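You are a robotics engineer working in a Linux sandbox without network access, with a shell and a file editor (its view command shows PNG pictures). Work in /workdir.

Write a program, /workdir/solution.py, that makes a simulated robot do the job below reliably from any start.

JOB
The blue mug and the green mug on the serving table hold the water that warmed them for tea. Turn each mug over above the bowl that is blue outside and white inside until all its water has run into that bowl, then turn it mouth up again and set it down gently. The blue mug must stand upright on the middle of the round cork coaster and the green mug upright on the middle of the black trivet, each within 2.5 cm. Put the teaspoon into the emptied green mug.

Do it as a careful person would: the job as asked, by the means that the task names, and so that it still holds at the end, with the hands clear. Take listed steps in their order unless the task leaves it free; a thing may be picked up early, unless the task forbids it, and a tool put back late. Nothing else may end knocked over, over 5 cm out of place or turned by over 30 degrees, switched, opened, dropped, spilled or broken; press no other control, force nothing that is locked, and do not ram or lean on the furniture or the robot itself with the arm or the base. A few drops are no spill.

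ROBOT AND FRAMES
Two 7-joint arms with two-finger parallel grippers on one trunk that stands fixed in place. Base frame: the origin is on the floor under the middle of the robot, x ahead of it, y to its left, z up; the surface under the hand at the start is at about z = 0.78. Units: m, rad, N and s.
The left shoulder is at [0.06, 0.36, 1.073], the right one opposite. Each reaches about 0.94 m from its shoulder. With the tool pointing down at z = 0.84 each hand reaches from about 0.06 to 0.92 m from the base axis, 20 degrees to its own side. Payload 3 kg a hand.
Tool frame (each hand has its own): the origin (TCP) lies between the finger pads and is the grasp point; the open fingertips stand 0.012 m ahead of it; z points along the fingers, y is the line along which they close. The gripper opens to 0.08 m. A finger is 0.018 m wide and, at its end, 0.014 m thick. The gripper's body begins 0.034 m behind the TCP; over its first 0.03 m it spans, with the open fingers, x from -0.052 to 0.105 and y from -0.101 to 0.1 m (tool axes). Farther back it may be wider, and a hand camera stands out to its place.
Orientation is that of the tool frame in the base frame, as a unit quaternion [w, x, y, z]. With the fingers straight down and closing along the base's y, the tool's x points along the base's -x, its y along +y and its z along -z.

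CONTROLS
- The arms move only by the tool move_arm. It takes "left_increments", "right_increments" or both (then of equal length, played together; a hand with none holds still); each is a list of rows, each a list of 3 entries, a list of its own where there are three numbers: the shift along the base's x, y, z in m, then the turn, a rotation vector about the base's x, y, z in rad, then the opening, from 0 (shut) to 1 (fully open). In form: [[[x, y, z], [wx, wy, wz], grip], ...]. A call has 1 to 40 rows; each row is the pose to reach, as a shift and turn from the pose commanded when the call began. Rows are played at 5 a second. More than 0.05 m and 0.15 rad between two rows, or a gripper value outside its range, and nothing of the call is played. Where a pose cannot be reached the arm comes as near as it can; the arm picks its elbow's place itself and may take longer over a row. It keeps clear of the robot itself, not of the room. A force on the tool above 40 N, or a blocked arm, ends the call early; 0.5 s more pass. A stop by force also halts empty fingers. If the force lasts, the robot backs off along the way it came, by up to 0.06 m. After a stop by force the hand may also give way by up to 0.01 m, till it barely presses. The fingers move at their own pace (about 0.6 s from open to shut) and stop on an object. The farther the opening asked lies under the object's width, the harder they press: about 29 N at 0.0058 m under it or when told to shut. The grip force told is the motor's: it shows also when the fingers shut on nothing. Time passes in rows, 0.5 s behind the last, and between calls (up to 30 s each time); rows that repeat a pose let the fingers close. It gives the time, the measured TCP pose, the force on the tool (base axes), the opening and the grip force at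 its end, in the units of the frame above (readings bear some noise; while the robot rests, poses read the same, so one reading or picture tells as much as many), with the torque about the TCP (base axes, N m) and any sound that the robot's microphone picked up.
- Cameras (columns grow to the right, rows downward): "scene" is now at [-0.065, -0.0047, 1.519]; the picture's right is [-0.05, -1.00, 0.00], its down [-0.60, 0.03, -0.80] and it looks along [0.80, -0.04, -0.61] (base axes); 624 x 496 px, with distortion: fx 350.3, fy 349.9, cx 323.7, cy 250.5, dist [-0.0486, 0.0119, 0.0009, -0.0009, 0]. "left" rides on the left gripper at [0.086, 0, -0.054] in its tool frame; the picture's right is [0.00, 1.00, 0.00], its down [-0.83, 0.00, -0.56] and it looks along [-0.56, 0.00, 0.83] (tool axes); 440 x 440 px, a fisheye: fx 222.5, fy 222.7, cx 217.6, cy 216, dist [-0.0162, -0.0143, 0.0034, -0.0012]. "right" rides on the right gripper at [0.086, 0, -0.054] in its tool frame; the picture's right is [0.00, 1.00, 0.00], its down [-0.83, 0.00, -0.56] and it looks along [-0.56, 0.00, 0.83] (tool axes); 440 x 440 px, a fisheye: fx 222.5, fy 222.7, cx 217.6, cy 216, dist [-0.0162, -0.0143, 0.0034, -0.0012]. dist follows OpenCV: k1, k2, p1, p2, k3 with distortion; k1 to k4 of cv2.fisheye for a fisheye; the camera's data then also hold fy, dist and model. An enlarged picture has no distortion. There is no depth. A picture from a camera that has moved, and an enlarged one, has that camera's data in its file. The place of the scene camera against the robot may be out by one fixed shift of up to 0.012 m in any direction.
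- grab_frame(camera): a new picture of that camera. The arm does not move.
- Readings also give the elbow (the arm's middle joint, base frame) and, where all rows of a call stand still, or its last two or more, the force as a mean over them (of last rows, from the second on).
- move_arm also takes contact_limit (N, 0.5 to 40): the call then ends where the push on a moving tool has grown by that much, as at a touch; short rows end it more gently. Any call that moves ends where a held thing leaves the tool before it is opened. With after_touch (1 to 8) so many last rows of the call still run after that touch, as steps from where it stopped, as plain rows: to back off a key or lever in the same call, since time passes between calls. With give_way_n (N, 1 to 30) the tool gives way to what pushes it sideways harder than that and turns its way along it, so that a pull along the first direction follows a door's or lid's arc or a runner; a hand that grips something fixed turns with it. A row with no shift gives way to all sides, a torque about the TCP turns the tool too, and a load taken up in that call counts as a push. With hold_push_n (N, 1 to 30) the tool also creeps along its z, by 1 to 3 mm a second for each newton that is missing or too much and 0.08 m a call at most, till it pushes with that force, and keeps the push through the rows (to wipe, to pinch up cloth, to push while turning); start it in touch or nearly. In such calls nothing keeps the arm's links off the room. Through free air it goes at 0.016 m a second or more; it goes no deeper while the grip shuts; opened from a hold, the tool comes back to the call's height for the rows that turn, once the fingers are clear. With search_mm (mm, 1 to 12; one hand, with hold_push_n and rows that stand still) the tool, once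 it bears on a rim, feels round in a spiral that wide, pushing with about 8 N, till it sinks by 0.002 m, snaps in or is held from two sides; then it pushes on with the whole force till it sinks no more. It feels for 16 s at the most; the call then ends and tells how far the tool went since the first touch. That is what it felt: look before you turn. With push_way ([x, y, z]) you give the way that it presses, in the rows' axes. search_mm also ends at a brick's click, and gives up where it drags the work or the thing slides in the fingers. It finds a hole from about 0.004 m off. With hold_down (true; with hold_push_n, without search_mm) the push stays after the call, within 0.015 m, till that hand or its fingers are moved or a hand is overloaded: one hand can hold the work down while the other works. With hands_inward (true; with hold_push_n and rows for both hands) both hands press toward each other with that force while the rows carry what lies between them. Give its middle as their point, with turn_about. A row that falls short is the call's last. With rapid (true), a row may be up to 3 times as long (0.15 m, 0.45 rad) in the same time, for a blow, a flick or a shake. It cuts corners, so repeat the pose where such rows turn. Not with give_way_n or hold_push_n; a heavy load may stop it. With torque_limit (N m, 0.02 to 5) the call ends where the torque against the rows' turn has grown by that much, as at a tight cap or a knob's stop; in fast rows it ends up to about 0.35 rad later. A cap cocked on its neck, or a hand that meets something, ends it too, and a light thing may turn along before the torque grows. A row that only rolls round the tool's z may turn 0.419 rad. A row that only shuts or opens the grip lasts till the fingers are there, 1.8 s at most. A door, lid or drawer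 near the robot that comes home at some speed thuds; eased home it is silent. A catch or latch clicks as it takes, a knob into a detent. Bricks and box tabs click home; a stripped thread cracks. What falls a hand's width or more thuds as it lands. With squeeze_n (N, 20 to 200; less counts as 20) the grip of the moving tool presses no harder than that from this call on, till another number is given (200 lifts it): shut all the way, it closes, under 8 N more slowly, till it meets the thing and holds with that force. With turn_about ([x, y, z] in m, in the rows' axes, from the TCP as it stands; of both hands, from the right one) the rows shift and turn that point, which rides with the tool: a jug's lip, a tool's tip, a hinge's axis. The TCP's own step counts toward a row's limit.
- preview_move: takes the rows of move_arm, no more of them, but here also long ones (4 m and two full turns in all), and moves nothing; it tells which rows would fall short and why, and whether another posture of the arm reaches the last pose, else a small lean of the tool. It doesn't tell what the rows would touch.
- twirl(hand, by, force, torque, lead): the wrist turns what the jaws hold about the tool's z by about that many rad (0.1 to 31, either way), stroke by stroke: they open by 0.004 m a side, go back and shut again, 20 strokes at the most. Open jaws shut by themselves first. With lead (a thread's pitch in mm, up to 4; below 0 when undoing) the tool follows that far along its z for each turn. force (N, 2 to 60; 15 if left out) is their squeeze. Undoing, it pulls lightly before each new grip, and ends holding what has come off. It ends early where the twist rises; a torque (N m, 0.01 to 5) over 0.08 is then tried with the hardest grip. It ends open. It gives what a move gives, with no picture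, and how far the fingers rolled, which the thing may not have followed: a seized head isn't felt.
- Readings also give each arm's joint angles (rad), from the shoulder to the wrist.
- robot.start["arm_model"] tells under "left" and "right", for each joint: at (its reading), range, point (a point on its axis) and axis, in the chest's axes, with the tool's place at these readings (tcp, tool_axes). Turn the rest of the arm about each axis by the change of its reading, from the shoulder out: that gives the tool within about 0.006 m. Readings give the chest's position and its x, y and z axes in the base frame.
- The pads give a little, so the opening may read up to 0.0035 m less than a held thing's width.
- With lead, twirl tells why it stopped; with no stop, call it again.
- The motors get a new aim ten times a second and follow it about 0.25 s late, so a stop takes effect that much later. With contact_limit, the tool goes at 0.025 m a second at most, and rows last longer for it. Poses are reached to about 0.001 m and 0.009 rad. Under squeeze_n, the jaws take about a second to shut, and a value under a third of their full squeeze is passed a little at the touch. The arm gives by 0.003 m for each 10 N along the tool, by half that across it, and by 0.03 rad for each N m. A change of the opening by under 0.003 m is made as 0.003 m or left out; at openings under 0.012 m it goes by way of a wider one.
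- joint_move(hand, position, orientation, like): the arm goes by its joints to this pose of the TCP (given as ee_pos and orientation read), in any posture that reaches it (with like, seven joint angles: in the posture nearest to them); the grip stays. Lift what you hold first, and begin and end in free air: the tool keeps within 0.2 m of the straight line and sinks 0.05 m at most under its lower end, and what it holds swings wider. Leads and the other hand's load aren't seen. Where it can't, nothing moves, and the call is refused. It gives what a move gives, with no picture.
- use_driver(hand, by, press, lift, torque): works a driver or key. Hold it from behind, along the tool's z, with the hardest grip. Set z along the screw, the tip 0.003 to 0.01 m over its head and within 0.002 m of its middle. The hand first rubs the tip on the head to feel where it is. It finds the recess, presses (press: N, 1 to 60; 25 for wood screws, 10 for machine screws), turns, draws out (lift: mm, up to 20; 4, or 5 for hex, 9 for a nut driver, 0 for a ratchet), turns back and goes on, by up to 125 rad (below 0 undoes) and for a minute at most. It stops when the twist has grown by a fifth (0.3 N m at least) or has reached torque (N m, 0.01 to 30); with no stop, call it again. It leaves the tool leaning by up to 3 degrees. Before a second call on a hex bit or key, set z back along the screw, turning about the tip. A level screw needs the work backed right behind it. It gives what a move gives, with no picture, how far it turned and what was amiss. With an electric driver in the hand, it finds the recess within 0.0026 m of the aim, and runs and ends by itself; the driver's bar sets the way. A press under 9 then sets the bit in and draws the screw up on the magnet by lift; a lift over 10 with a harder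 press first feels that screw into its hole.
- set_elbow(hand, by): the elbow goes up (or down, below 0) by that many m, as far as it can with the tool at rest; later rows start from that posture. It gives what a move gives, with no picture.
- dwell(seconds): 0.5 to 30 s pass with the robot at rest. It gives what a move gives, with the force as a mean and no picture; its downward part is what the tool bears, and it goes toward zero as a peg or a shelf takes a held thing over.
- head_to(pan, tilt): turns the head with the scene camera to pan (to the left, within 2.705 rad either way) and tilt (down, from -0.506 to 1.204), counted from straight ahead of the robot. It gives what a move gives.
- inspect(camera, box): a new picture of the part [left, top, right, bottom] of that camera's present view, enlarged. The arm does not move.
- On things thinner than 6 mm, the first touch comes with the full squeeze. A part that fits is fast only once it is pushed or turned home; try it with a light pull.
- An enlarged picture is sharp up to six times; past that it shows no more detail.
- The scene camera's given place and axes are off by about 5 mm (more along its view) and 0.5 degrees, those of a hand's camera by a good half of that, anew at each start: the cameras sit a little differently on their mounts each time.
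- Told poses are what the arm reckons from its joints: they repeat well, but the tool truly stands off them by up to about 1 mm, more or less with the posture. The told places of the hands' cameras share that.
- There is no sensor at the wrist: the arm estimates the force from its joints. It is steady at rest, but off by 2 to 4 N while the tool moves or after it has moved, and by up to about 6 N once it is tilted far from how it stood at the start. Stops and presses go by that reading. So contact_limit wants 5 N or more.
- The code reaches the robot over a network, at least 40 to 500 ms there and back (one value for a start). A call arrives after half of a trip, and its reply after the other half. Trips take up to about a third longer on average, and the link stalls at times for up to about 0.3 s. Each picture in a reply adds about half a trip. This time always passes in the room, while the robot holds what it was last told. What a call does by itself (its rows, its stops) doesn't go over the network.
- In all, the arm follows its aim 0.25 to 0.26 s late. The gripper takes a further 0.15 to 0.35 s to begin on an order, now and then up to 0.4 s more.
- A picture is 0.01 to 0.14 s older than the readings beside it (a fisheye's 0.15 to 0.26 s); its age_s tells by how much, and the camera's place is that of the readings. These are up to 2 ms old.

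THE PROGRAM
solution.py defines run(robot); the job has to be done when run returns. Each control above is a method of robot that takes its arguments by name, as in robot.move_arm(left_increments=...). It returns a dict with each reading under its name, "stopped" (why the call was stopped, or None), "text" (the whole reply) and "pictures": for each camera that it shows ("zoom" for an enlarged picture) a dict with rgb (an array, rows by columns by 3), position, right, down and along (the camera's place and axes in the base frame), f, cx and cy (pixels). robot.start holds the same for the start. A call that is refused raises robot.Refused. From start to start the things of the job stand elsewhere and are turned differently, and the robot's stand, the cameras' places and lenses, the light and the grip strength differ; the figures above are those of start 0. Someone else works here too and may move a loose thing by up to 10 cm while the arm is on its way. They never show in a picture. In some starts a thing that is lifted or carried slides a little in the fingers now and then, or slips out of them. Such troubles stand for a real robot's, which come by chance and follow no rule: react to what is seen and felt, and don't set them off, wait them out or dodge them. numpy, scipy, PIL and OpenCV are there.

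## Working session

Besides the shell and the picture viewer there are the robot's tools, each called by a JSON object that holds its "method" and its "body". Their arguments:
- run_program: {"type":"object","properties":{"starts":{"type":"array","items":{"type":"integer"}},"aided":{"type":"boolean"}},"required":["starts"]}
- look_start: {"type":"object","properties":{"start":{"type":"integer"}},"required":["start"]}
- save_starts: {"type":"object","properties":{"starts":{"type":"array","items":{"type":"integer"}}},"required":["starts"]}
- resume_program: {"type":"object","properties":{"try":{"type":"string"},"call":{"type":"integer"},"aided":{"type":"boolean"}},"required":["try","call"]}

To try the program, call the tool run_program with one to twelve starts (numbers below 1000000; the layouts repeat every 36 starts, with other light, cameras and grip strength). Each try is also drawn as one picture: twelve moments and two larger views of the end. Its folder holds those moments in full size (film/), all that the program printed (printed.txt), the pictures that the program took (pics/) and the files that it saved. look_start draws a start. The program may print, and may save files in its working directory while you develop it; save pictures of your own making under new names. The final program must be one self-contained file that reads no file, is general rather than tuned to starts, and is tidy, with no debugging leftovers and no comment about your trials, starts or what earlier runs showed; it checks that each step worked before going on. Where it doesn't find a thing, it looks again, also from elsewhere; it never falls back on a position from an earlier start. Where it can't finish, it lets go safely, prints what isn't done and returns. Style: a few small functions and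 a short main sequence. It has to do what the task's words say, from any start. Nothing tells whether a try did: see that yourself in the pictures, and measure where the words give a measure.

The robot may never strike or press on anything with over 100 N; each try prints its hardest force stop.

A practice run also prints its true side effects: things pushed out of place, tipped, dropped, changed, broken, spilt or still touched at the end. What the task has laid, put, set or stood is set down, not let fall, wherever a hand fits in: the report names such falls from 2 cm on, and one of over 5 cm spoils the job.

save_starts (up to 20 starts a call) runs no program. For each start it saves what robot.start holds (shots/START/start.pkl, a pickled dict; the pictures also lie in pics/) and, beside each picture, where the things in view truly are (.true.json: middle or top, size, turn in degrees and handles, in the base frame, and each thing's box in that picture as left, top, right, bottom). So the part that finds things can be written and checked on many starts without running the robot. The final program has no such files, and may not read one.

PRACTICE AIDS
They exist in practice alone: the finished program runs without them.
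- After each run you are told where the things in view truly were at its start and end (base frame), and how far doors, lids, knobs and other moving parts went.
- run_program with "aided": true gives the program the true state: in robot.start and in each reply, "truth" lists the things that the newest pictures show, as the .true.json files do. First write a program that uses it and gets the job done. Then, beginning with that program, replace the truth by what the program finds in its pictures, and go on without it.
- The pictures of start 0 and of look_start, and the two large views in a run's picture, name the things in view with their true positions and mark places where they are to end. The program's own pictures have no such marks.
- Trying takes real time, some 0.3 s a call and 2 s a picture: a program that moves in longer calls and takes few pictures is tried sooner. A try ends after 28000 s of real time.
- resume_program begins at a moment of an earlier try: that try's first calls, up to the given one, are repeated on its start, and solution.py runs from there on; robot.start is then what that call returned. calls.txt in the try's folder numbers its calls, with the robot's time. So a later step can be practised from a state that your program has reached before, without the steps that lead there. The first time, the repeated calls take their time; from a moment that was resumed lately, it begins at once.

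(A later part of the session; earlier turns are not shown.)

View /tmp/m.png

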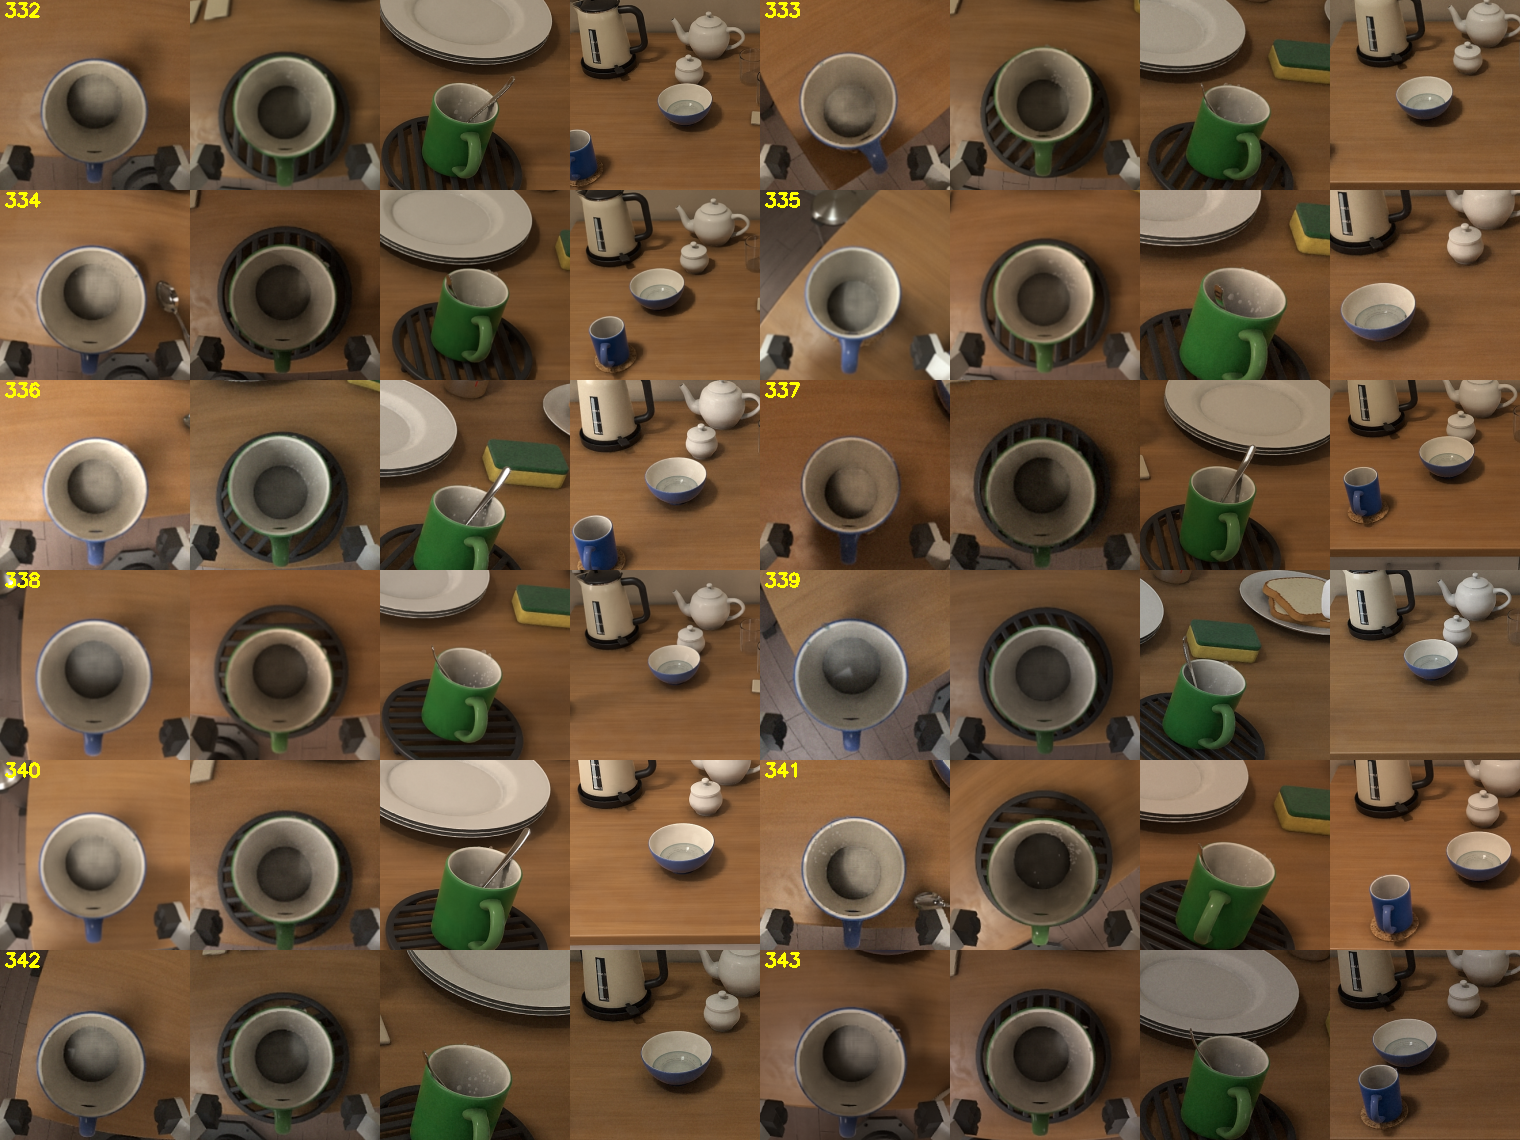

